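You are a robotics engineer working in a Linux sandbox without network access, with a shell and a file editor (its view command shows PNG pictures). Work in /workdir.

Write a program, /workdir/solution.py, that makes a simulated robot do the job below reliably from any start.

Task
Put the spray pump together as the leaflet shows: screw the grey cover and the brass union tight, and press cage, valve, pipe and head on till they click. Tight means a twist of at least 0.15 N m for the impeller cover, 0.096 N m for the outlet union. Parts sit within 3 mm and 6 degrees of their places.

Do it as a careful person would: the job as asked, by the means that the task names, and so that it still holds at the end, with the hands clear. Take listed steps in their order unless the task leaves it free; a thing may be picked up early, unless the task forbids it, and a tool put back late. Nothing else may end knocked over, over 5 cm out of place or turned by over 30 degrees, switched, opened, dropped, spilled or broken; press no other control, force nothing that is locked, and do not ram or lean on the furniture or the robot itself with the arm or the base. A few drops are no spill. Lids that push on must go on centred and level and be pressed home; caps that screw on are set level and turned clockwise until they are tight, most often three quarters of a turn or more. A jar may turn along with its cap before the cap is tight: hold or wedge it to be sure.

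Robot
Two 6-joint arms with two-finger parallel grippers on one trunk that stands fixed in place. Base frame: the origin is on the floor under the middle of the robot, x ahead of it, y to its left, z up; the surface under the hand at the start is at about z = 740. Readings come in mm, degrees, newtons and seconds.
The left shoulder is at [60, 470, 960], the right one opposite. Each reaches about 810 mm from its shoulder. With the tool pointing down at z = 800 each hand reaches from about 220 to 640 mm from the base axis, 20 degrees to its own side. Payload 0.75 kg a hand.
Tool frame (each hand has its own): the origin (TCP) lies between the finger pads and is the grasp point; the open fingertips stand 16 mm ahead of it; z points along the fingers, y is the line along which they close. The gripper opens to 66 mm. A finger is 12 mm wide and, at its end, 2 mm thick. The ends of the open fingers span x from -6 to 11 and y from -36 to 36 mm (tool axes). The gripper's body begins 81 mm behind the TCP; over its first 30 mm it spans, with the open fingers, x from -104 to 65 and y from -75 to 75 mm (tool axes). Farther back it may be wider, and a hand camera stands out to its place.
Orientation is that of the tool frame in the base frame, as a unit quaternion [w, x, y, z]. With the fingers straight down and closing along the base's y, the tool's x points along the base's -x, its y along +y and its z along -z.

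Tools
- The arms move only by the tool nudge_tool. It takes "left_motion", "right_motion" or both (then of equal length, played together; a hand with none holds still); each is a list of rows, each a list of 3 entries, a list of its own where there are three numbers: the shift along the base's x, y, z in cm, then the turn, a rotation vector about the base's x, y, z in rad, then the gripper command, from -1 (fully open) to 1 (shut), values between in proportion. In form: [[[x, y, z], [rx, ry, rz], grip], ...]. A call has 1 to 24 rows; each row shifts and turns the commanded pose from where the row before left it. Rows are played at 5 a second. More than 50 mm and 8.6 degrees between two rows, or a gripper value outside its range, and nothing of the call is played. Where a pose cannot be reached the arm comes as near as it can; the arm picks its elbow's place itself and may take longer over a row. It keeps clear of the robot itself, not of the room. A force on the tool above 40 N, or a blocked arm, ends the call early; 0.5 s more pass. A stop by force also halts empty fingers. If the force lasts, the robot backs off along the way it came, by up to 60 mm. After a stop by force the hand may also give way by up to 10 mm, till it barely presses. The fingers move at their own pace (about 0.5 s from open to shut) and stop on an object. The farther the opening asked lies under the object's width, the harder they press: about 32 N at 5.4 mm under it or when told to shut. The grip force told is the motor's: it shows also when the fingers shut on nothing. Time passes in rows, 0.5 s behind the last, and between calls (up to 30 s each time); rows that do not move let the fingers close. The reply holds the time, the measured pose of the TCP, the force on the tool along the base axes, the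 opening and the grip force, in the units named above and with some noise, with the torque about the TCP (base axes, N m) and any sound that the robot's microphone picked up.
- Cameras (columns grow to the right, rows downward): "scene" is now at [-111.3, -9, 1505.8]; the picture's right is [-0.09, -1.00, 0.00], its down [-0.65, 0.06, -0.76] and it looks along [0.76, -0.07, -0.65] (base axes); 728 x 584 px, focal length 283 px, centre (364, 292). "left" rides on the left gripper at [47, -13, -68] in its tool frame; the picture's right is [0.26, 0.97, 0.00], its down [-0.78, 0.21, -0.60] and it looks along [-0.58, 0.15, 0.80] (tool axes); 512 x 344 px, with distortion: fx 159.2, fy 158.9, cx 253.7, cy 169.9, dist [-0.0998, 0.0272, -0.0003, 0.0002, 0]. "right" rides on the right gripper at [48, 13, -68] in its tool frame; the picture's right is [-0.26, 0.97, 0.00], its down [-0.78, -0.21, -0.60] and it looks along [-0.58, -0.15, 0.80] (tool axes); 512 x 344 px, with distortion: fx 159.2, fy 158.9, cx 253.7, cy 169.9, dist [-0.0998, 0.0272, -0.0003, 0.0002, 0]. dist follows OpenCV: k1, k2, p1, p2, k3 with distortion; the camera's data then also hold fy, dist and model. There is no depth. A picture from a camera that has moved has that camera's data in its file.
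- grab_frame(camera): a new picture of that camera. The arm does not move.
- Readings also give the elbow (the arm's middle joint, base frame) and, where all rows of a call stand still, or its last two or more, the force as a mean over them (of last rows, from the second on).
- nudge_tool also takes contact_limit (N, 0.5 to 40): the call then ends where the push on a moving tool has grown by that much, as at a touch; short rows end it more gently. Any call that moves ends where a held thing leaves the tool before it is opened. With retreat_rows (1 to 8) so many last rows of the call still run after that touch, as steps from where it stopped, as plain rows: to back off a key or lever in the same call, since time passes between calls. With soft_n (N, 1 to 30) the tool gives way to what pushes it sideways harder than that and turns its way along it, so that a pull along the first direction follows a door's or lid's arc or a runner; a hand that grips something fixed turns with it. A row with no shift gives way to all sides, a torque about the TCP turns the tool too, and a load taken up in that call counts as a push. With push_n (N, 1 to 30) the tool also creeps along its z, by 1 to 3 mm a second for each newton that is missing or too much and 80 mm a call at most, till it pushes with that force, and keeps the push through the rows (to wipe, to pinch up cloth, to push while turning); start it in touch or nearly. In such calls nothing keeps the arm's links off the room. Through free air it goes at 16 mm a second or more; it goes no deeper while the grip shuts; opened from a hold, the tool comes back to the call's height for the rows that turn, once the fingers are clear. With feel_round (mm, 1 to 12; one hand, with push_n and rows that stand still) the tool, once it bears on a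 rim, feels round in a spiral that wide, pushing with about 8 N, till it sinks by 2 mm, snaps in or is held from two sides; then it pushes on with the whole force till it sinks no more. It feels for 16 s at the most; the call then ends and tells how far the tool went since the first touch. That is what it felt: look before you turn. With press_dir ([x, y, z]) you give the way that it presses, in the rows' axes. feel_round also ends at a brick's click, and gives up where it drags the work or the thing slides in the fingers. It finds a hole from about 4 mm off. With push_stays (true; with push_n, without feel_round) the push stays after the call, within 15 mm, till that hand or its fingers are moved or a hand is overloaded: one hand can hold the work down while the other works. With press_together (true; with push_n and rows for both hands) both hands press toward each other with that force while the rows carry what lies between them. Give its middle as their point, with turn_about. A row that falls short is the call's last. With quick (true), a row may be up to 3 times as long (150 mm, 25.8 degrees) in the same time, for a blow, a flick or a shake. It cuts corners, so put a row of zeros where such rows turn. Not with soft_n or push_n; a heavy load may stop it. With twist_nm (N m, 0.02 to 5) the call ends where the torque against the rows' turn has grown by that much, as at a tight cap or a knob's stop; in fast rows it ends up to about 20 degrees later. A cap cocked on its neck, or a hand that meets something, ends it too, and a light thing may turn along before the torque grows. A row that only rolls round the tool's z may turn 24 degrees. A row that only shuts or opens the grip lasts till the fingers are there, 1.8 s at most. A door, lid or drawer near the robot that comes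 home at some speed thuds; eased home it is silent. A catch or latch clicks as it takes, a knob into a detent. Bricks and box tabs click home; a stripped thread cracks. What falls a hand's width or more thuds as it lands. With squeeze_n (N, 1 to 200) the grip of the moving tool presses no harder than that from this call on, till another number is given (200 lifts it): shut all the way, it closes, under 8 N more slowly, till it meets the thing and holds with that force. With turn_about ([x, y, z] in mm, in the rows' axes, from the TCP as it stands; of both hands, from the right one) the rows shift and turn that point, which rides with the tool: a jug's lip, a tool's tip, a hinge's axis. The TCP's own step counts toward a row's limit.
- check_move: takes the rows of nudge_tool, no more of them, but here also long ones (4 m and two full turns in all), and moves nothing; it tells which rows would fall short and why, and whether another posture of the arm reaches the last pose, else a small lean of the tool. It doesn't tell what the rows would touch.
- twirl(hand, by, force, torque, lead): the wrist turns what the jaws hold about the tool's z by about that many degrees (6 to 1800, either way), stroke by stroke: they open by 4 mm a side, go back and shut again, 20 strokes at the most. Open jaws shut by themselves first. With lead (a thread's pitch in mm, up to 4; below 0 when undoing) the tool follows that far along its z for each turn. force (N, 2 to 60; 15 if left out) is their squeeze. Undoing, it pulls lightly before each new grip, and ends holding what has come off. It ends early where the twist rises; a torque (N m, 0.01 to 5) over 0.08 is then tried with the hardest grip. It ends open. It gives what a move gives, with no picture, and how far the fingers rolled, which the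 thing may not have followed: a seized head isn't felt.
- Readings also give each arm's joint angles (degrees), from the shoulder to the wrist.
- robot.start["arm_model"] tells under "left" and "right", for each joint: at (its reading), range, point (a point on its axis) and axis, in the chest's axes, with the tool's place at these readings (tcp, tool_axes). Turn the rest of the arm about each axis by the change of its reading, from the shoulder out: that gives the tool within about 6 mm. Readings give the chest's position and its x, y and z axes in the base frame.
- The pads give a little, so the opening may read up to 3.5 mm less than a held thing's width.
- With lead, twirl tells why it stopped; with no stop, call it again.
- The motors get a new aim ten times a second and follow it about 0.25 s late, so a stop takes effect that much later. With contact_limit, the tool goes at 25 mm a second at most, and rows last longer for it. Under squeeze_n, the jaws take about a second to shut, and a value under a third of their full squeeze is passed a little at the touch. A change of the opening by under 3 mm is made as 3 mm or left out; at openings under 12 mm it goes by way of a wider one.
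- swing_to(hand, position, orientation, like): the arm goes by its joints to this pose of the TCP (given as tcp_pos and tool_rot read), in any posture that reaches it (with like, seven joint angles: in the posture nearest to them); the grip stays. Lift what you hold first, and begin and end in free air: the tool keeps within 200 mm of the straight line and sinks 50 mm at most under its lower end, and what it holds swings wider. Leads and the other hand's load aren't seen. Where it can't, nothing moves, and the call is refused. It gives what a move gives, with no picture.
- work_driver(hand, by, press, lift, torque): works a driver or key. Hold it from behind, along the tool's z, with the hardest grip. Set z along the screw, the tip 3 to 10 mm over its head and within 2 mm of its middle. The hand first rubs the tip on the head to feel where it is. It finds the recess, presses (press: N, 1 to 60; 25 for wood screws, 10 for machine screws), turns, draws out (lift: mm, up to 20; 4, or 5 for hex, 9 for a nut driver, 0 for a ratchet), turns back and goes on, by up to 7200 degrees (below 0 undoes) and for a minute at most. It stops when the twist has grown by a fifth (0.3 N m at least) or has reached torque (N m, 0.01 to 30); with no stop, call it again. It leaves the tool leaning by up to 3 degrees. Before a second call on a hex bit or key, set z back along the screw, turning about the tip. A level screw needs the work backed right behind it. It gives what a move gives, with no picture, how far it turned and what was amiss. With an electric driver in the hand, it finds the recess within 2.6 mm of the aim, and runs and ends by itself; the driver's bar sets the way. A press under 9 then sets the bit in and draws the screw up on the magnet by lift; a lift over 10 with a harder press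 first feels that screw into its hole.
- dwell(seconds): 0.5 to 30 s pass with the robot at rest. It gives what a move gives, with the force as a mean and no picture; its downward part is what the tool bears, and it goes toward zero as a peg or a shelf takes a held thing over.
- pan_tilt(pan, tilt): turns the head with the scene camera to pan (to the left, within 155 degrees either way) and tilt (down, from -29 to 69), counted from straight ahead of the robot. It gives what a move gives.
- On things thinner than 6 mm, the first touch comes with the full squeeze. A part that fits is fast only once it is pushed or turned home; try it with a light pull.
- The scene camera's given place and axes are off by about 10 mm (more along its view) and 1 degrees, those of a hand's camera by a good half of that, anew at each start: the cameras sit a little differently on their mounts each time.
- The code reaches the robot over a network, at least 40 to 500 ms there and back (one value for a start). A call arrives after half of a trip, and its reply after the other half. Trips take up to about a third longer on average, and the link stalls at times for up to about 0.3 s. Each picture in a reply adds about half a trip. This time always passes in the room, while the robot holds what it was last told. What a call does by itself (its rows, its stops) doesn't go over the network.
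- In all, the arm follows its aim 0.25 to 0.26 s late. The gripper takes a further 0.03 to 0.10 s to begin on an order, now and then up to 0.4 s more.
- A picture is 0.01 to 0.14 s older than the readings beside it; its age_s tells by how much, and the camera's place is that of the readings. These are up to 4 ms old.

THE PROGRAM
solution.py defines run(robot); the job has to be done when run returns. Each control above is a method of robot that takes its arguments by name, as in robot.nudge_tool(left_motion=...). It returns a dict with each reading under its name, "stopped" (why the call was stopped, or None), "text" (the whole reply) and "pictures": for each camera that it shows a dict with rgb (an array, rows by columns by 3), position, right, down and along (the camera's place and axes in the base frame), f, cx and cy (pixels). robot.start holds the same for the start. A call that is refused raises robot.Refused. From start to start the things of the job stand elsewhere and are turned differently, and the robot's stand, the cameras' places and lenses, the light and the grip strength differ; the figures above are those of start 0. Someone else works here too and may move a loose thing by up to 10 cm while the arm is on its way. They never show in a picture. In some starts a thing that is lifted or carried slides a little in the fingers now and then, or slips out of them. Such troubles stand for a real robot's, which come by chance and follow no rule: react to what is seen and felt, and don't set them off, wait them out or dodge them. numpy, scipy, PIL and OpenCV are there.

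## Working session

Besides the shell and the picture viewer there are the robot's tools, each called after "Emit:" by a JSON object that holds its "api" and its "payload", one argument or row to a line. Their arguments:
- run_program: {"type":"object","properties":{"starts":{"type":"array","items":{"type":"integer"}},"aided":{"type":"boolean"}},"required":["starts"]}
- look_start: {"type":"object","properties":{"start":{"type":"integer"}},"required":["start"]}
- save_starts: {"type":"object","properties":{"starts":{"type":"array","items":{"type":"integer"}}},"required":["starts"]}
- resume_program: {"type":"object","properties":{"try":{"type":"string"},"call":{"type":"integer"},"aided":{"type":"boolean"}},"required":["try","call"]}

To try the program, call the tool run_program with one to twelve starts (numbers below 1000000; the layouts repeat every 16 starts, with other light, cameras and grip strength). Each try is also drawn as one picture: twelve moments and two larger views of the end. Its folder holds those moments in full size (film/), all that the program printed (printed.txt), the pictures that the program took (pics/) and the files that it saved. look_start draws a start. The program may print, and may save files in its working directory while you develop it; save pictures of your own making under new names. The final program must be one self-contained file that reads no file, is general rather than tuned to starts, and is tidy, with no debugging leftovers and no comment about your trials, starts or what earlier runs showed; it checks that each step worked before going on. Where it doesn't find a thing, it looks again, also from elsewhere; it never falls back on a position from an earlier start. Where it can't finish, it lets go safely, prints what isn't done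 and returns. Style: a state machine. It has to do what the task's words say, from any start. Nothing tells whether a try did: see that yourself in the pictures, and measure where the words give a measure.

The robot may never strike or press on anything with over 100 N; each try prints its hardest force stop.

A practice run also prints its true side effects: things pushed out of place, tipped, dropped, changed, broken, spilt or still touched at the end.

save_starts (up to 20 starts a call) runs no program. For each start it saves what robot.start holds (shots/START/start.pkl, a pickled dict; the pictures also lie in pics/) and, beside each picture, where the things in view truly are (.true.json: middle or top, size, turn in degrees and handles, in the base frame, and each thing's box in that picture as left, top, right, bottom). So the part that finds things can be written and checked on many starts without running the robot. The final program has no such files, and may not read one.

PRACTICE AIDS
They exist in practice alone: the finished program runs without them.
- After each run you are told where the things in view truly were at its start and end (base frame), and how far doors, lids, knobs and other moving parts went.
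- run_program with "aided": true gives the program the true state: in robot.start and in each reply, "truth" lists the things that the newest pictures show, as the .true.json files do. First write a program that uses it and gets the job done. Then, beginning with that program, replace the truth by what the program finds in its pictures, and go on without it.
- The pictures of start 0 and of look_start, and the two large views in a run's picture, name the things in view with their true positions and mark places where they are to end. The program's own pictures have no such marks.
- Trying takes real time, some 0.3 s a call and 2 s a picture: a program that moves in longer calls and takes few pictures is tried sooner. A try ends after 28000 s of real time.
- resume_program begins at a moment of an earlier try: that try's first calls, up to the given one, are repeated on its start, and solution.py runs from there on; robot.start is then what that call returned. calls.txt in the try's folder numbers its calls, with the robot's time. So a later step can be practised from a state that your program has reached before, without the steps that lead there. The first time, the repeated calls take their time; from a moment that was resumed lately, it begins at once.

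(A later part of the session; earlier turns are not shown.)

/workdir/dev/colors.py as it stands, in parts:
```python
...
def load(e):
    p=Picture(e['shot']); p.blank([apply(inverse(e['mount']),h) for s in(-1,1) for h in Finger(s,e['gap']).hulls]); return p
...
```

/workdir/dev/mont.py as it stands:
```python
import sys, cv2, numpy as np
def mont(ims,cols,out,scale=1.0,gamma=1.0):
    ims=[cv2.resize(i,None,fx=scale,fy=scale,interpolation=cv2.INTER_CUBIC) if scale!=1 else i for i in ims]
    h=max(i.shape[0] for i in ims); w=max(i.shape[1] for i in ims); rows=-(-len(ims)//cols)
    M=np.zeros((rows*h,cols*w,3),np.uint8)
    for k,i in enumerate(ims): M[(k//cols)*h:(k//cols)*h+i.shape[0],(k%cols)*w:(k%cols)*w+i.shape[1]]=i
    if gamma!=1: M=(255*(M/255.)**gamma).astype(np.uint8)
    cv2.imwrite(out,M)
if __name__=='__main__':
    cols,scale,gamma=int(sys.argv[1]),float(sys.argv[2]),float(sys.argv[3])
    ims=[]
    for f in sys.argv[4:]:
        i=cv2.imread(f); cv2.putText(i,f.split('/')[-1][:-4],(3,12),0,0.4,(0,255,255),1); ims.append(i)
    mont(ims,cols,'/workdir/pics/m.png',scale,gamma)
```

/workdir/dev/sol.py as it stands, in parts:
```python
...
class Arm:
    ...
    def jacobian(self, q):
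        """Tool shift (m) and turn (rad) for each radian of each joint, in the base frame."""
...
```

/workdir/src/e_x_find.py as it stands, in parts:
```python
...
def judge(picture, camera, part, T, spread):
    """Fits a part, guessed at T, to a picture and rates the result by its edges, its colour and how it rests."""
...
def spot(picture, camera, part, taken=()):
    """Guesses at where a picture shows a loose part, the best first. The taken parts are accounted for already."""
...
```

```bash
cd /workdir/dev
cat > t.py <<'EOF'
from viz import *
import pickle
np.set_printoptions(precision=2,suppress=True,linewidth=220)
T=pickle.load(open('/workdir/runs/044_start3/trace.pkl','rb'))
for e in T:
    if 900<e['n']<950 and 'press' not in e['who']:
        g=e['goal']; print(e['n'],e['who'][:12],'dcmd',(e['cmds'][-1]-e['c0'])[:5],'dq',(e['q1']-e['q0'])[:5],'lead',(e['cmds'][-1]-e['q1'])[:3], '' if g is None else '%s -> %s'%((e['p0']-g)[:3,3].round(1),(e['p1']-g)[:3,3].round(1)))
EOF
python3 t.py
```

```text
901 follow<trave dcmd [ 44.73 -14.26  -3.26  -1.46  17.59] dq [ 44.21 -14.63  -3.12  -1.4   17.67] lead [ 0.2  -2.22 -0.7 ] 
903 follow<line dcmd [-1.06  0.08  3.94  0.94 -4.14] dq [-0.44 -0.21  2.72  0.63 -3.61] lead [-0.43 -2.17  0.83] 
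905 inch<steer dcmd [ 0.    0.    1.56 -0.65 -1.04] dq [-0.1  -0.17  2.28 -0.23 -1.49] lead [-0.41 -2.12  0.22] [ 0.8  3.4 10. ] -> [ 0.  -1.3 -0.4]
906 inch<steer dcmd [ 0.    0.    0.    0.28 -0.26] dq [-0.03 -0.06  0.08  0.05 -0.18] lead [-0.38 -2.05  0.14] [ 0.  -1.3 -0.4] -> [ 0.2 -1.1 -0.3]
907 inch<steer dcmd [ 0.    0.    0.    0.19 -0.2 ] dq [-0.01  0.01 -0.03 -0.    0.02] lead [-0.37 -2.06  0.17] [ 0.2 -1.1 -0.3] -> [ 0.3 -1.1 -0.2]
909 inch<steer dcmd [ 0.    0.    0.    0.2  -0.09] dq [-0.01 -0.09  0.05  0.53 -0.4 ] lead [-0.38 -2.02  0.17] [ 0.5 -0.7 -0.5] -> [-0.5  1.2  0. ]
910 inch<steer dcmd [ 0.    0.    0.   -0.38 -0.26] dq [-0.    0.02  0.   -0.58 -0.1 ] lead [-0.38 -2.04  0.17] [-0.5  1.2  0. ] -> [ 1.4  0.5 -0.1]
911 inch<steer dcmd [0.   0.   0.   0.04 0.28] dq [-0.04 -0.01  0.02  0.1  -0.06] lead [-0.34 -2.03  0.15] [ 1.4  0.5 -0.1] -> [ 1.5  0.6 -0.1]
913 inch<steer dcmd [0.   0.   0.   0.24 0.42] dq [-0.05 -0.15  0.5   0.28  0.33] lead [-0.32 -1.97 -0.24] [ 1.7  1.  -0.4] -> [-0.5 -1.6 -1.7]
914 inch<steer dcmd [ 0.    0.    0.    0.1  -1.22] dq [-0.03  0.02 -0.05  0.32 -1.05] lead [-0.29 -1.98 -0.19] [-0.5 -1.6 -1.7] -> [ 0.7  2.2 -1.5]
915 inch<steer dcmd [ 0.    0.    0.   -0.17 -0.01] dq [-0.02 -0.02  0.04 -0.1   0.03] lead [-0.28 -1.97 -0.23] [ 0.7  2.2 -1.5] -> [ 1.   1.7 -1.6]
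917 inch<steer dcmd [ 0.    0.    0.   -0.01  0.65] dq [-0.07 -0.2   0.39  0.    0.03] lead [-0.23 -1.81 -0.64] [ 1.2  2.3 -2. ] -> [ 0.9  0.5 -2.3]
918 inch<steer dcmd [0.   0.   0.   0.23 0.23] dq [ 0.06  0.07 -0.12 -0.03  0.72] lead [-0.29 -1.88 -0.52] [ 0.9  0.5 -2.3] -> [-0.5 -1.  -2.3]
919 inch<steer dcmd [ 0.    0.    0.    0.02 -1.15] dq [-0.01 -0.05  0.05  0.11 -1.24] lead [-0.28 -1.83 -0.58] [-0.5 -1.  -2.3] -> [ 1.3  2.7 -2.1]
921 inch<approac dcmd [ 0.    0.    0.42 -0.23 -0.64] dq [-0.04 -0.08  0.22 -0.18 -0.69] lead [-0.23 -1.76 -0.34] [1.3 2.8 3. ] -> [2.9 3.6 2.6]
922 inch<approac dcmd [0.   0.   0.   0.18 1.12] dq [ 0.    0.    0.07 -0.    1.1 ] lead [-0.23 -1.76 -0.41] [2.9 3.6 0. ] -> [ 0.8 -0.  -0.6]
923 inch<approac dcmd [ 0.    0.    0.41  0.19 -1.45] dq [-0.02  0.02 -0.04  0.13 -0.7 ] lead [-0.21 -1.79  0.04] [ 0.8 -0.   3. ] -> [1.9 2.4 3.1]
924 inch<approac dcmd [0.   0.   0.   0.13 0.55] dq [ 0.04 -0.03  0.25  0.05 -0.13] lead [-0.25 -1.76 -0.21] [1.9 2.4 0. ] -> [ 1.1  2.1 -1.1]
925 inch<approac dcmd [ 0.    0.    0.41 -0.46  0.07] dq [-0.01 -0.18  0.52 -0.13  0.13] lead [-0.25 -1.58 -0.33] [1.1 2.1 3. ] -> [ 0.2 -0.6  1.8]
926 inch<approac dcmd [ 0.    0.    0.39  0.11 -1.48] dq [-0.03  0.09 -0.19  0.01 -0.82] lead [-0.22 -1.67  0.25] [ 0.2 -0.6  3. ] -> [2.2 2.6 3.3]
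927 inch<approac dcmd [0.   0.   0.   0.16 0.66] dq [ 0.   -0.07  0.14 -0.   -0.07] lead [-0.22 -1.6   0.11] [2.2 2.6 0. ] -> [ 2.   2.3 -0.1]
928 inch<approac dcmd [0.   0.   0.39 0.16 0.25] dq [ 0.01 -0.13  0.27  0.25  0.78] lead [-0.23 -1.46  0.23] [2.  2.3 3. ] -> [-0.7 -0.7  2.6]
929 inch<approac dcmd [ 0.    0.    0.38 -0.36 -1.14] dq [-0.05  0.02  0.43 -0.07 -1.07] lead [-0.18 -1.49  0.18] [-0.7 -0.7  3. ] -> [0.8 0.5 0.6]
930 inch<approac dcmd [ 0.    0.    0.    0.22 -0.06] dq [0. 0. 0. 0. 0.] lead [-0.18 -1.49  0.18] [0.8 0.5 3. ] -> [0.8 0.5 3. ]
931 inch<approac dcmd [0.   0.   0.   0.11 0.24] dq [-0.01 -0.1   0.25  0.05 -0.3 ] lead [-0.17 -1.39 -0.07] [0.8 0.5 3. ] -> [0.7 0.5 2.6]
932 inch<approac dcmd [0.   0.   0.   0.08 0.23] dq [-0.    0.06 -0.11  0.01  0.3 ] lead [-0.17 -1.45  0.03] [0.7 0.5 3. ] -> [0.4 0.  3. ]
933 inch<approac dcmd [0.   0.   0.   0.08 0.08] dq [ 0. -0.  0. -0. -0.] lead [-0.17 -1.45  0.03] [0.4 0.  3. ] -> [0.4 0.  3. ]
934 inch<approac dcmd [0.   0.   0.   0.08 0.08] dq [ 0.06 -0.08  0.12  0.11  0.16] lead [-0.22 -1.36 -0.09] [0.4 0.  3. ] -> [-0.9 -0.5  3.1]
935 inch<approac dcmd [ 0.    0.    0.   -0.54 -0.98] dq [-0.   -0.01  0.04 -0.38 -0.47] lead [-0.22 -1.35 -0.13] [-0.9 -0.5  3. ] -> [1.  0.1 2.9]
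936 inch<approac dcmd [ 0.    0.    0.    0.07 -0.02] dq [ 0.01  0.02 -0.03 -0.    0.01] lead [-0.23 -1.37 -0.1 ] [1.  0.1 3. ] -> [1.  0.2 3. ]
937 inch<approac dcmd [0.   0.   0.   0.19 0.2 ] dq [-0.03  0.    0.    0.16  0.04] lead [-0.19 -1.37 -0.1 ] [1.  0.2 3. ] -> [0.7 0.2 3. ]
938 inch<approac dcmd [0.   0.   0.   0.12 0.17] dq [-0.01 -0.08  0.13  0.04 -0.21] lead [-0.19 -1.29 -0.23] [0.7 0.2 3. ] -> [0.7 0.4 3. ]
939 inch<approac dcmd [0.   0.   0.   0.09 0.21] dq [-0.05 -0.05  0.1   0.28  0.2 ] lead [-0.14 -1.24 -0.33] [0.7 0.4 3. ] -> [-0.3 -0.3  2.9]
940 inch<approac dcmd [ 0.    0.    0.   -0.28 -0.88] dq [-0.01 -0.03  0.06 -0.12 -0.48] lead [-0.13 -1.21 -0.39] [-0.3 -0.3  3. ] -> [0.8 0.7 3. ]
941 inch<approac dcmd [ 0.    0.    0.    0.11 -0.04] dq [-0.02 -0.01  0.    0.    0.01] lead [-0.12 -1.2  -0.39] [0.8 0.7 3. ] -> [0.9 0.6 3.1]
942 inch<approac dcmd [0.   0.   0.   0.11 0.27] dq [ 0.02  0.01  0.   -0.   -0.02] lead [-0.13 -1.21 -0.39] [0.9 0.6 3. ] -> [0.8 0.7 2.9]
943 inch<approac dcmd [0.   0.   0.   0.08 0.28] dq [-0.   -0.06  0.08  0.01  0.24] lead [-0.13 -1.15 -0.47] [0.8 0.7 3. ] -> [ 0.2 -0.3  3.1]
944 inch<approac dcmd [0.   0.   0.   0.07 0.  ] dq [-0.03 -0.03  0.06  0.1  -0.08] lead [-0.11 -1.12 -0.53] [ 0.2 -0.3  3. ] -> [ 0.1 -0.2  3. ]
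945 inch<approac dcmd [0.   0.   0.   0.04 0.01] dq [ 0.02  0.01 -0.01 -0.    0.  ] lead [-0.12 -1.12 -0.51] [ 0.1 -0.2  3. ] -> [-0.  -0.1  3. ]
946 inch<approac dcmd [0.   0.   0.   0.   0.02] dq [-0.01  0.01 -0.02  0.    0.01] lead [-0.11 -1.13 -0.5 ] [-0.  -0.1  3. ] -> [ 0.1 -0.1  3. ]
947 inch<approac dcmd [0.   0.   0.   0.02 0.03] dq [ 0.01  0.02 -0.03 -0.    0.01] lead [-0.12 -1.15 -0.47] [ 0.1 -0.1  3. ] -> [0.1 0.  3. ]
948 inch<approac dcmd [0.   0.   0.   0.01 0.05] dq [0. 0. 0. 0. 0.] lead [-0.12 -1.15 -0.47] [0.1 0.  3. ] -> [0.1 0.  3. ]
949 inch<approac dcmd [0.   0.   0.   0.01 0.05] dq [0. 0. 0. 0. 0.] lead [-0.12 -1.15 -0.47] [0.1 0.  3. ] -> [0.1 0.  3. ]
```

```bash
cd /workdir/dev; cat > t.py <<'EOF'
from viz import *
import pickle
np.set_printoptions(precision=2,suppress=True,linewidth=220)
T=pickle.load(open('/workdir/runs/044_start3/trace.pkl','rb'))
H,n,tr,ex=pickle.load(open('/workdir/runs/044_start3/ck_headin.pkl','rb')); R=H.right
for e in T:
    if 880<e['n']<945 and e['n'] not in range(930,944):
        tau=-R.jacobian(e['q1']).T@np.r_[e['F'],e['M']]; print(e['n'],e['who'][:10],'dq',(e['q1']-e['q0'])[:5],'err',(e['cmds'][-1]-e['q1'])[:5],'tau',tau[:5])
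EOF
python3 t.py
```

```text
881 inch<steer dq [ 0.11 -0.03  0.05 -0.7   0.49] err [ 0.04 -0.9   0.06  0.03  0.06] tau [ 0.47  0.05 -0.    0.14 -0.01]
883 inch<appro dq [ 0.02  0.07  0.25 -0.15 -0.35] err [ 0.05 -0.56 -0.18 -0.27  0.09] tau [ 0.01  0.06  0.25 -0.02  0.16]
884 inch<appro dq [ 0.11  0.49  0.1  -0.78 -0.69] err [-0.06 -0.59 -0.28  0.26  0.34] tau [0.08 1.17 0.91 0.02 0.22]
885 inch<appro dq [ 0.    0.57 -0.1   0.99 -0.06] err [-0.35 -0.71 -0.18  0.08  0.07] tau [-0.31 -0.06 -0.46 -0.08 -0.38]
886 inch<appro dq [-0.14  0.08  0.11 -0.   -0.18] err [-0.56 -0.79 -0.29  0.36  0.07] tau [-0.13  0.43 -0.16 -0.03 -0.31]
887 inch<appro dq [-0.34  0.34  0.02  0.47 -0.55] err [-0.45 -0.67 -0.31  0.18  0.03] tau [ 0.13  0.87  0.37  0.08 -0.09]
888 inch<appro dq [-0.1   0.14 -0.02  0.18 -0.49] err [-0.35 -0.5  -0.28  0.05  0.23] tau [0.03 0.87 0.63 0.09 0.11]
889 inch<appro dq [ 0.03  0.33 -0.05  0.31  0.6 ] err [-0.38 -0.83 -0.23 -0.12 -0.1 ] tau [-0.06 -0.07 -0.81  0.02 -0.59]
890 inch<appro dq [-0.09  0.32  0.16 -0.2  -0.21] err [-0.3  -0.98 -0.39 -0.06 -0.21] tau [ 0.21 -0.08 -1.15  0.06 -0.88]
891 inch<appro dq [ 0.07  0.01  0.01  0.03 -1.19] err [-0.36 -0.98 -0.4   0.21  0.36] tau [-0.03  0.11 -0.19 -0.01 -0.18]
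893 inch<steer dq [-0.02 -0.14  0.27 -0.11 -0.2 ] err [-0.36 -0.98 -0.45 -0.02  0.74] tau [-0.21  0.79  1.03 -0.07  0.48]
894 inch<steer dq [ 0.01 -0.01  0.03 -0.07  0.92] err [-0.36 -0.97 -0.49  0.2   0.08] tau [ 0.09 -0.29 -0.99 -0.03 -0.64]
895 inch<steer dq [-0.06  0.06 -0.14  0.43 -0.34] err [-0.3  -1.03 -0.35 -0.11 -0.15] tau [ 0.11 -0.04 -0.32 -0.04 -0.28]
897 open_to<ta dq [-0.04 -0.05  0.03 -0.05 -0.22] err [-0.31 -1.03 -0.38 -0.02  0.34] tau [-0.53  0.83  0.56 -0.19  0.05]
899 follow<lin dq [-0.04 -3.55 -1.17 -0.07  5.06] err [-0.3  -2.5  -0.67 -0.03  0.14] tau [-0.51 -0.87 -0.57 -0.2  -0.07]
901 follow<tra dq [ 44.21 -14.63  -3.12  -1.4   17.67] err [ 0.2  -2.22 -0.7  -0.15 -0.  ] tau [ 0.17 -0.81 -0.8   0.02 -0.26]
903 follow<lin dq [-0.44 -0.21  2.72  0.63 -3.61] err [-0.43 -2.17  0.83  0.22 -0.61] tau [-0.17  0.33  1.19 -0.1   0.79]
905 inch<steer dq [-0.1  -0.17  2.28 -0.23 -1.49] err [-0.41 -2.12  0.22 -0.1  -0.11] tau [ 0.09  0.21  1.38 -0.07  1.  ]
906 inch<steer dq [-0.03 -0.06  0.08  0.05 -0.18] err [-0.38 -2.05  0.14  0.13 -0.19] tau [-0.2  -0.34  0.59 -0.09  0.63]
907 inch<steer dq [-0.01  0.01 -0.03 -0.    0.02] err [-0.37 -2.06  0.17  0.33 -0.41] tau [ 0.27  0.05 -0.01  0.06 -0.06]
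909 inch<steer dq [-0.01 -0.09  0.05  0.53 -0.4 ] err [-0.38 -2.02  0.17  0.03 -0.02] tau [-0.14  0.22  1.04 -0.06  0.7 ]
910 inch<steer dq [-0.    0.02  0.   -0.58 -0.1 ] err [-0.38 -2.04  0.17  0.22 -0.18] tau [-0.22 -0.38  0.71 -0.07  0.76]
911 inch<steer dq [-0.04 -0.01  0.02  0.1  -0.06] err [-0.34 -2.03  0.15  0.16  0.17] tau [-0.22  0.29  1.47 -0.1   1.02]
913 inch<steer dq [-0.05 -0.15  0.5   0.28  0.33] err [-0.32 -1.97 -0.24  0.16  0.26] tau [-0.21  0.07  0.78 -0.12  0.67]
914 inch<steer dq [-0.03  0.02 -0.05  0.32 -1.05] err [-0.29 -1.98 -0.19 -0.06  0.1 ] tau [-0.57 -0.02  0.84 -0.24  0.66]
915 inch<steer dq [-0.02 -0.02  0.04 -0.1   0.03] err [-0.28 -1.97 -0.23 -0.13  0.06] tau [ 0.13  0.01  0.67 -0.02  0.57]
917 inch<steer dq [-0.07 -0.2   0.39  0.    0.03] err [-0.23 -1.81 -0.64 -0.09  0.81] tau [-0.26  0.06  1.14 -0.14  0.94]
918 inch<steer dq [ 0.06  0.07 -0.12 -0.03  0.72] err [-0.29 -1.88 -0.52  0.16  0.32] tau [-0.08 -0.63  0.14  0.    0.45]
919 inch<steer dq [-0.01 -0.05  0.05  0.11 -1.24] err [-0.28 -1.83 -0.58  0.07  0.41] tau [-0.24 -0.37  0.68 -0.12  0.72]
921 inch<appro dq [-0.04 -0.08  0.22 -0.18 -0.69] err [-0.23 -1.76 -0.34  0.01  0.45] tau [-0.12 -0.11  0.98 -0.1   0.88]
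922 inch<appro dq [ 0.    0.    0.07 -0.    1.1 ] err [-0.23 -1.76 -0.41  0.2   0.47] tau [0.15 0.22 0.96 0.04 0.7 ]
923 inch<appro dq [-0.02  0.02 -0.04  0.13 -0.7 ] err [-0.21 -1.79  0.04  0.26 -0.29] tau [-0.41 -0.06  0.47 -0.17  0.39]
924 inch<appro dq [ 0.04 -0.03  0.25  0.05 -0.13] err [-0.25 -1.76 -0.21  0.33  0.4 ] tau [0.11 0.41 1.53 0.05 1.08]
925 inch<appro dq [-0.01 -0.18  0.52 -0.13  0.13] err [-0.25 -1.58 -0.33  0.01  0.34] tau [ 0.08 -0.42  0.19 -0.02  0.39]
926 inch<appro dq [-0.03  0.09 -0.19  0.01 -0.82] err [-0.22 -1.67  0.25  0.11 -0.31] tau [-0.15  1.79  1.68 -0.06  0.38]
927 inch<appro dq [ 0.   -0.07  0.14 -0.   -0.07] err [-0.22 -1.6   0.11  0.28  0.42] tau [-0.31  1.11  1.97 -0.17  1.06]
928 inch<appro dq [ 0.01 -0.13  0.27  0.25  0.78] err [-0.23 -1.46  0.23  0.19 -0.11] tau [0.53 0.23 0.52 0.21 0.35]
929 inch<appro dq [-0.05  0.02  0.43 -0.07 -1.07] err [-0.18 -1.49  0.18 -0.11 -0.18] tau [ 0.03  0.95  1.16 -0.1   0.43]
944 inch<appro dq [-0.03 -0.03  0.06  0.1  -0.08] err [-0.11 -1.12 -0.53  0.23  0.21] tau [-0.08  0.17  0.42 -0.01  0.22]
```

```bash
cd /workdir/dev; cat > t.py <<'EOF'
from viz import *
import pickle,glob,json
for r in sorted(glob.glob('/workdir/runs/045_*')):
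    T=pickle.load(open(r+'/trace.pkl','rb')); o=r[-2:]
    for side in ('left','right'):
        E=[e for e in T if e['side']==side]; F=np.array([e['F'] for e in E]); M=np.array([e['M'] for e in E])
        d=np.array([e['q1']-e['q0'] for e in E]); err=np.array([e['cmds'][-1]-e['q1'] for e in E])
        band=[(np.median(err[d[:,j]>3,j])-np.median(err[d[:,j]<-3,j]))/2 for j in range(6)]
        o+=' | Fz %.1f..%.1f xy %.1f band %s'%(F[:,2].min(),F[:,2].max(),np.abs(F[:,:2]).max(),np.round(band,2).tolist())
    print(o)
for k in range(16):
    for f in glob.glob(f'/workdir/shots/{k}/pics/*.true.json'):
        d=json.load(open(f)); d=d if isinstance(d,list) else d.get('things',d)
        for t in d:
            if 'leaflet' in t['name']: print(k,t)
for r in sorted(glob.glob('/workdir/runs/045_*')):
    s={(tuple(t['centre']),tuple(t['size']),t['yaw']) for e in pickle.load(open(r+'/log.pkl','rb')) for t in e['truth'] or [] if 'leaflet' in t['name']}; print(r[-2:],s)
EOF
python3 t.py 2>&1 | grep -v Warn | cut -c1-260
```

```text
16 | Fz -2.4..2.4 xy 6.6 band [0.17, 0.5, 0.6, 0.16, 0.1, 0.34] | Fz -1.5..2.2 xy 6.6 band [0.26, 0.55, 0.38, 0.02, -0.05, 0.55]
17 | Fz -2.6..2.2 xy 5.4 band [0.26, 0.53, 0.44, 0.01, 0.18, 0.41] | Fz -1.9..2.1 xy 6.7 band [0.29, 0.57, 0.62, 0.32, -0.06, 0.39]
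18 | Fz -2.0..2.2 xy 6.1 band [0.28, 0.6, 0.62, 0.19, 0.12, 0.41] | Fz -1.9..1.3 xy 7.5 band [0.28, 0.5, 0.47, 0.25, 0.07, 0.42]
22 | Fz -2.2..2.3 xy 7.0 band [0.21, 0.52, 0.37, 0.22, 0.1, 0.43] | Fz -1.6..2.2 xy 6.3 band [0.23, 0.44, 0.42, 0.19, 0.22, 0.3]
25 | Fz -1.5..1.9 xy 6.1 band [0.16, 0.33, 0.43, 0.23, 0.14, 0.34] | Fz -3.3..2.4 xy 6.2 band [0.34, 0.49, 0.46, 0.22, 0.24, 0.34]
27 | Fz -2.6..1.7 xy 6.9 band [0.17, 0.57, 0.58, 0.17, 0.23, 0.29] | Fz -1.5..1.6 xy 7.0 band [0.31, 0.46, 0.42, 0.28, 0.22, 0.31]
29 | Fz -2.0..1.5 xy 6.7 band [0.3, 0.58, 0.53, 0.11, 0.15, 0.37] | Fz -2.7..1.7 xy 5.7 band [0.12, 0.49, 0.46, 0.26, 0.18, 0.39]
31 | Fz -2.3..1.7 xy 6.8 band [0.18, 0.57, 0.35, 0.2, 0.13, 0.23] | Fz -2.7..3.0 xy 6.6 band [0.32, 0.62, 0.72, 0.12, 0.14, 0.26]
5 {'name': 'pump leaflet', 'centre': [790.0, -20.0, 873.0], 'size': [420.0, 193.0, 265.0], 'yaw': -90.0, 'tilt': 0, 'foot_top_z': [740.0, 1005.0], 'box': [326, 160, 468, 265]}
5 {'name': 'pump leaflet', 'centre': [790.0, -20.0, 873.0], 'size': [420.0, 193.0, 265.0], 'yaw': -90.0, 'tilt': 0, 'foot_top_z': [740.0, 1005.0], 'box': [259, 184, 479, 368]}
5 {'name': 'pump leaflet', 'centre': [790.0, -20.0, 873.0], 'size': [420.0, 193.0, 265.0], 'yaw': -90.0, 'tilt': 0, 'foot_top_z': [740.0, 1005.0], 'box': [-113, 148, -94, 157]}
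16 {((802.0, -137.0, 873.0), (420.0, 193.0, 265.0), -83.0)}
17 {((788.0, -72.0, 873.0), (420.0, 193.0, 265.0), -90.0)}
18 {((812.0, -105.0, 873.0), (420.0, 193.0, 265.0), -92.0)}
22 {((794.0, 50.0, 873.0), (420.0, 193.0, 265.0), -87.0)}
25 {((810.0, 6.0, 873.0), (420.0, 193.0, 265.0), -87.0)}
27 {((795.0, -121.0, 873.0), (420.0, 193.0, 265.0), -90.0)}
29 {((803.0, -111.0, 873.0), (420.0, 193.0, 265.0), -82.0)}
31 {((799.0, 14.0, 873.0), (420.0, 193.0, 265.0), -92.0)}
```

```bash
cd /workdir; ls; wc -l src/*.py dev/*.py
```

```text
dev
pics
runs
shots
solution.py
src
start0
    97 src/a_base.py
   225 src/b_arm.py
   154 src/c_shapes.py
   200 src/d_sight.py
   170 src/e_world.py
    77 src/e_x_find.py
   116 src/f_plan.py
    91 src/g_skills.py
     4 dev/build.py
    43 dev/colors.py
    32 dev/crops.py
    75 dev/dims.py
    49 dev/dims2.py
   137 dev/eng.py
    26 dev/evalspot.py
   106 dev/exp.py
    37 dev/fing.py
    45 dev/fitcam.py
    49 dev/kin.py
    85 dev/lib0.py
    14 dev/mont.py
    10 dev/plot.py
    24 dev/refit.py
    11 dev/show.py
  1130 dev/sol.py
    17 dev/t.py
    21 dev/viz.py
  3045 total
```

```bash
cd /workdir; cat src/a_base.py src/b_arm.py
```

```text
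"""Assembles the spray pump as its leaflet shows, with two arms and their hand cameras.

Lengths are in mm and angles in degrees unless said otherwise. A pose is a 4 x 4 matrix.
"""
import itertools
import math
from collections import namedtuple

import cv2
import numpy as np
from scipy.spatial.transform import Rotation

TABLE, BOARD, BOSS = 740.0, 749.0, 761.0
WORK_AREA = np.array([[185.0, -580.0], [765.0, 480.0]])
UP = np.array([0.0, 0.0, 1.0])


# ------------------------------------------------------------------ geometry

def unit(v):
    v = np.asarray(v, float)
    return v / (np.linalg.norm(v, axis=-1, keepdims=True) + 1e-12)


def norm(v):
    return float(np.linalg.norm(v))


def rot_y(angle):
    c, s = math.cos(math.radians(angle)), math.sin(math.radians(angle))
    return np.array([[c, 0, s], [0, 1, 0], [-s, 0, c]])


def rot_z(angle):
    c, s = math.cos(math.radians(angle)), math.sin(math.radians(angle))
    return np.array([[c, -s, 0], [s, c, 0], [0, 0, 1]])


def from_rotvec(v):
    return cv2.Rodrigues(np.array(v, float))[0]


def to_rotvec(R):
    return Rotation.from_matrix(R).as_rotvec()


def pose(R=np.eye(3), p=(0, 0, 0)):
    T = np.eye(4)
    T[:3, :3], T[:3, 3] = R, p
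    return T


def inverse(T):
    return pose(T[:3, :3].T, -T[:3, :3].T @ T[:3, 3])


def apply(T, points):
    return np.asarray(points, float) @ T[:3, :3].T + T[:3, 3]


def shifted(T, by):
    return pose(T[:3, :3], T[:3, 3] + by)


def from_twist(x):
    """The pose of a shift (mm) and a rotation vector (rad)."""
    return pose(from_rotvec(x[3:]), x[:3])


def to_twist(T):
    return np.r_[T[:3, 3], to_rotvec(T[:3, :3])]


def angle_between(a, b):
    return math.degrees(math.acos(np.clip(unit(a) @ unit(b), -1, 1)))


def heading_of(v):
    return math.degrees(math.atan2(v[1], v[0]))


def wrap(angle):
    return (angle + 180) % 360 - 180


def turn_onto(a, b):
    """The least rotation that takes direction a to direction b."""
    axis = np.cross(a, b)
    if norm(axis) < 1e-9:
        axis = np.cross(a, [0.6, 0.8, 0.1])
    return from_rotvec(unit(axis) * math.radians(angle_between(a, b)))


def tool_axes(heading, lean=0.0, roll=0.0):
    """Fingers down, leaning towards the heading; without roll the hand camera is behind them."""
    return rot_z(heading) @ rot_y(180 - lean) @ rot_z(roll)


# ------------------------------------------------------------------ arms

UPPER_ARM, FOREARM, HAND, ELBOW_CRANK = 305.9, 300.0, 199.7, 11.31
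JOINT_LOW = np.array([-170, -60, 20, -165, 8, -170.0])
JOINT_HIGH = np.array([170, 68, 165, 165, 122, 170.0])
JOINT_STIFFNESS = np.array([2.6, 5.0, 2.8, 1.0, 0.9, 1.0])
FULL_GAP = 66.0
CAMERA_PLACE = np.array([47.5, 12.7, -67.8])
CAMERA_AXES = np.array([[-0.256, 0.9667, 0.0], [-0.7754, -0.205, -0.5972], [-0.5773, -0.153, 0.802]]).T


class Trouble(Exception):
    """A step did not go as it should; the state machine decides what follows."""


class Arm:
    """One arm. Its joints read a little wrong (offset) and trail their aim by friction (slack)."""

    def __init__(self, robot, side, readings):
        self.robot, self.side, self.readings = robot, side, readings
        self.sign = 1 if side == "right" else -1
        self.shoulder = np.array(robot.start["arm_model"][side]["point"][1]) + robot.start["chest position"]
        mirror = np.diag([1, self.sign, 1])
        axes = Rotation.from_matrix(mirror @ CAMERA_AXES @ np.diag([self.sign, 1, 1])).as_matrix()
        self.told_mount = pose(axes, mirror @ CAMERA_PLACE)
        self.mount = self.told_mount.copy()
        self.offset = np.zeros(6)
        self.slack = np.array([0.24, 0.75, 0.3, 0.1, 0.08, 0.1])
        self.way = np.ones(6)
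        self.take(readings)
        self.command, self.droop = self.q_read, np.zeros(6)
        self.opening = FULL_GAP

    # kinematics

    def chain(self, q):
        """The elbow's place, the forearm's frame at the wrist and the tool's pose."""
        base = rot_z(q[0])
        elbow = self.shoulder + (base @ rot_y(q[1] + ELBOW_CRANK))[:, 2] * UPPER_ARM
        fore = base @ rot_y(q[1] + q[2])
        wrist = elbow + fore[:, 2] * FOREARM
        R = fore @ rot_z(q[3]) @ rot_y(q[4]) @ rot_z(q[5])
        return elbow, pose(fore, wrist), pose(R, wrist + R[:, 2] * HAND)

    def forward(self, q):
        return self.chain(q)[2]

    def solve(self, T):
        """The joint angles for a tool pose, or None beyond the arm's length."""
        w = T[:3, 3] - T[:3, 2] * HAND - self.shoulder
        d = norm(w)
        if not 60 < d < UPPER_ARM + FOREARM - 0.01:
            return None
        bend = math.degrees(math.acos((d * d - UPPER_ARM ** 2 - FOREARM ** 2) / (2 * UPPER_ARM * FOREARM)))
        rise = math.degrees(math.acos(w[2] / d) - math.acos((d * d + UPPER_ARM ** 2 - FOREARM ** 2) / (2 * d * UPPER_ARM)))
        M = (rot_z(heading_of(w)) @ rot_y(rise + bend)).T @ T[:3, :3]
        return np.array([heading_of(w), rise - ELBOW_CRANK, bend + ELBOW_CRANK, heading_of(M[:, 2]),
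                         angle_between(M[:, 2], UP), heading_of([-M[2, 0], M[2, 1]])])

    def joints_for(self, T, margin=0.0):
        """The joint angles for a tool pose if they lie within the joints' ranges, else None."""
        q = self.solve(T)
        if q is not None and (JOINT_LOW + margin <= q - self.offset).all() and (q - self.offset <= JOINT_HIGH - margin).all():
            return q
        return None

    def jacobian(self, q):
        """Tool shift (m) and turn (rad) for each radian of each joint, in the base frame."""
        T = self.forward(q)
        columns = []
        for step in np.eye(6) * 0.01:
            U = self.forward(q + step)
            columns.append(np.r_[(U[:3, 3] - T[:3, 3]) / 1000, to_rotvec(U[:3, :3] @ T[:3, :3].T)])
        return np.array(columns).T / math.radians(0.01)

    def bearing(self, p):
        return heading_of(np.asarray(p)[:2] - self.shoulder[:2])

    # readings

    def read(self, name):
        return self.readings[f"{self.side}_{name}"]

    def take(self, reply):
        self.readings.update(reply)
        w, x, y, z = self.read("tool_rot")
        self.q_read = np.delete(self.read("joint angles"), 2) * [self.sign, 1, 1, self.sign, 1, self.sign]
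        self.note(pose(Rotation.from_quat([x, y, z, w]).as_matrix(), self.read("tcp_pos")))

    def note(self, T):
        """A tool pose that was read tells the joints more finely than their own readings do."""
        q = self.solve(T)
        if q is not None and np.abs(q - self.q_read).max() < 5:
            self.q_read = q

    @property
    def q(self):
        return self.q_read + self.offset

    @property
    def pose(self):
        return self.forward(self.q)

    @property
    def camera(self):
        return self.pose @ self.mount

    @property
    def lead(self):
        return self.command - self.droop - self.q_read

    @lead.setter
    def lead(self, lead):
        self.droop = self.command - self.q_read - lead

    @property
    def gap(self):
        return self.read("finger_gap")

    # motion

    def play(self, aims, **options):
        """Sends joint aims as rows and returns why they were stopped, if they were."""
        for first in range(0, len(aims), 24):
            commands = [self.command] + [q - self.offset + self.droop for q in aims[first:first + 24]]
            poses = [self.forward(q) for q in commands]
            grip = 1 - 2 * self.opening / FULL_GAP
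            rows = [[((b[:3, 3] - a[:3, 3]) / 10).tolist(), to_rotvec(b[:3, :3] @ a[:3, :3].T).tolist(), grip]
                    for a, b in zip(poses, poses[1:])]
            reply = self.robot.nudge_tool(**{f"{self.side}_motion": rows}, **options)
            self.take(reply)
            self.command = commands[-1]
            if reply["stopped"] or "out of reach" in reply["text"]:
                self.relax()
                return reply["stopped"] or "out of reach"
        return None

    def relax(self):
        """Makes the measured pose the commanded one, so that the command is known again."""
        self.command, self.droop = self.q_read, np.zeros(6)
        T = self.forward(self.command)
        x, y, z, w = Rotation.from_matrix(T[:3, :3]).as_quat()
        self.take(self.robot.swing_to(hand=self.side, position=T[:3, 3].tolist(), orientation=[w, x, y, z],
                                      like=self.read("joint angles")))

    def follow(self, path, rest=1, **options):
        """Goes through joint angles in free air, each aimed ahead by the slack that friction leaves."""
        reached, lead = self.q, self.lead
        way, travel, aims = np.zeros(6), np.zeros(6), []
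        for q in path:
            step = np.where(np.abs(q - reached) > 0.15, q - reached, 0)
            travel = np.where(step * way < 0, 0, travel) + np.abs(step)
            way = np.where(step != 0, np.sign(step), way)
            reached = reached + step
            lead = np.where(step != 0, way * self.slack, lead)
            aims.append(q + lead)
        stopped = self.play(aims + aims[-1:] * rest, **options)
        self.way = np.where(way == 0, self.way, way)
        if not stopped:
            self.lead = np.where(travel > 1, way * self.slack, np.clip(self.lead, -self.slack - 0.3, self.slack + 0.3))
        return stopped

    def inch(self, T, step=2.0, **options):
        """A short move. The big joints stick and slip, so they rest where a slight tilt of the tool will do."""
        start, here, lead = self.q, self.pose, self.lead
        weights = np.array([3, 3, 0.6, 1.5, 1.5, 1.5])
        A = self.jacobian(start) * (weights * np.repeat([math.radians(1000), 1], 3))[:, None]
        b = np.r_[T[:3, 3] - here[:3, 3], np.degrees(to_rotvec(T[:3, :3] @ here[:3, :3].T))] * weights
        choices = []
        for big in ([], [0], [1], [2], [0, 1], [0, 2], [1, 2], [0, 1, 2]):
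            change, used = np.zeros(6), big + [3, 4, 5]
            change[used] = np.linalg.solve(A[:, used].T @ A[:, used] + 0.2 * np.eye(len(used)), A[:, used].T @ b)
            turned = change * self.way < 0
            cost = norm(A @ change - b) ** 2 + sum((1, 1, 2)[j] + (1, 8, 4)[j] * turned[j] for j in big)
            choices.append((cost, change, turned))
        _, change, turned = min(choices, key=lambda choice: choice[0])
        self.way = np.where(turned, -self.way, self.way)
        lead = np.where(turned, self.way * self.slack * 0.6, lead)
        rows = max(1, math.ceil(norm(T[:3, 3] - here[:3, 3]) / step))
        return self.play([start + lead + 0.85 * change * min(1, (k + 1) / rows) for k in range(rows + 1)], **options)

    def line_path(self, T, step=20.0, turn=5.0, start=None):
        start = self.pose if start is None else start
        shift, spin = T[:3, 3] - start[:3, 3], to_rotvec(T[:3, :3] @ start[:3, :3].T)
        n = max(1, math.ceil(norm(shift) / step), math.ceil(math.degrees(norm(spin)) / turn))
        path = [self.joints_for(pose(from_rotvec(spin * t) @ start[:3, :3], start[:3, 3] + shift * t), margin=-4)
                for t in np.arange(1, n + 1) / n]
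        if any(q is None for q in path):
            raise Trouble("a pose is out of reach")
        return path

    def joint_path(self, q, start=None, step=30.0, turn=6.0):
        start = self.q if start is None else start
        probes = [self.forward(start + (q - start) * t) for t in np.linspace(0, 1, 9)]
        moves = np.array([to_twist(inverse(a) @ b) for a, b in zip(probes, probes[1:])])
        rows = max(np.linalg.norm(moves[:, :3], axis=1).max() / step, np.degrees(np.linalg.norm(moves[:, 3:], axis=1).max()) / turn)
        n = max(1, math.ceil(8 * rows))
        return [start + (q - start) * t for t in np.arange(1, n + 1) / n]

    def line(self, T, step=20.0, turn=5.0, **options):
        return self.follow(self.line_path(T, step, turn), **options)

    def settle(self, T, within=0.5, tries=5):
        """Corrects the tool's pose in free air until the readings agree with it."""
        for _ in range(tries):
            if norm((self.pose[:3, 3] - T[:3, 3]) * [1, 1, 0.35]) < within:
                break
            self.inch(T)

    def open_to(self, opening, rows=2, **options):
        self.opening = min(max(opening, 0.0), FULL_GAP)
        return self.play([self.q + self.lead] * rows, **options)

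    def roll(self, by, step=22.0, rest=1, **options):
        rows = math.ceil(abs(by) / step)
        return self.play([self.q + self.lead + [0, 0, 0, 0, 0, by * min(1, (k + 1) / rows)] for k in range(rows + rest)], **options)

    def press(self, force, at, rows=2):
        """Moves the joints' aims until their torques have a point that rides with the tool bear down with this force."""
        wanted = np.r_[force * UP, np.cross(at - self.pose[:3, 3], force * UP) / 1000]
        missing = self.jacobian(self.q).T @ (np.r_[self.read("wrist_force"), self.read("moment")] - wanted)
        change = missing / JOINT_STIFFNESS * [1, 1, 1, 1, 1, 0]
        self.way = np.where(np.abs(change) > 0.2, np.sign(change), self.way)
        return self.play([self.q + self.lead + change * min(1, (k + 1) / rows) for k in range(rows + 2)])
```

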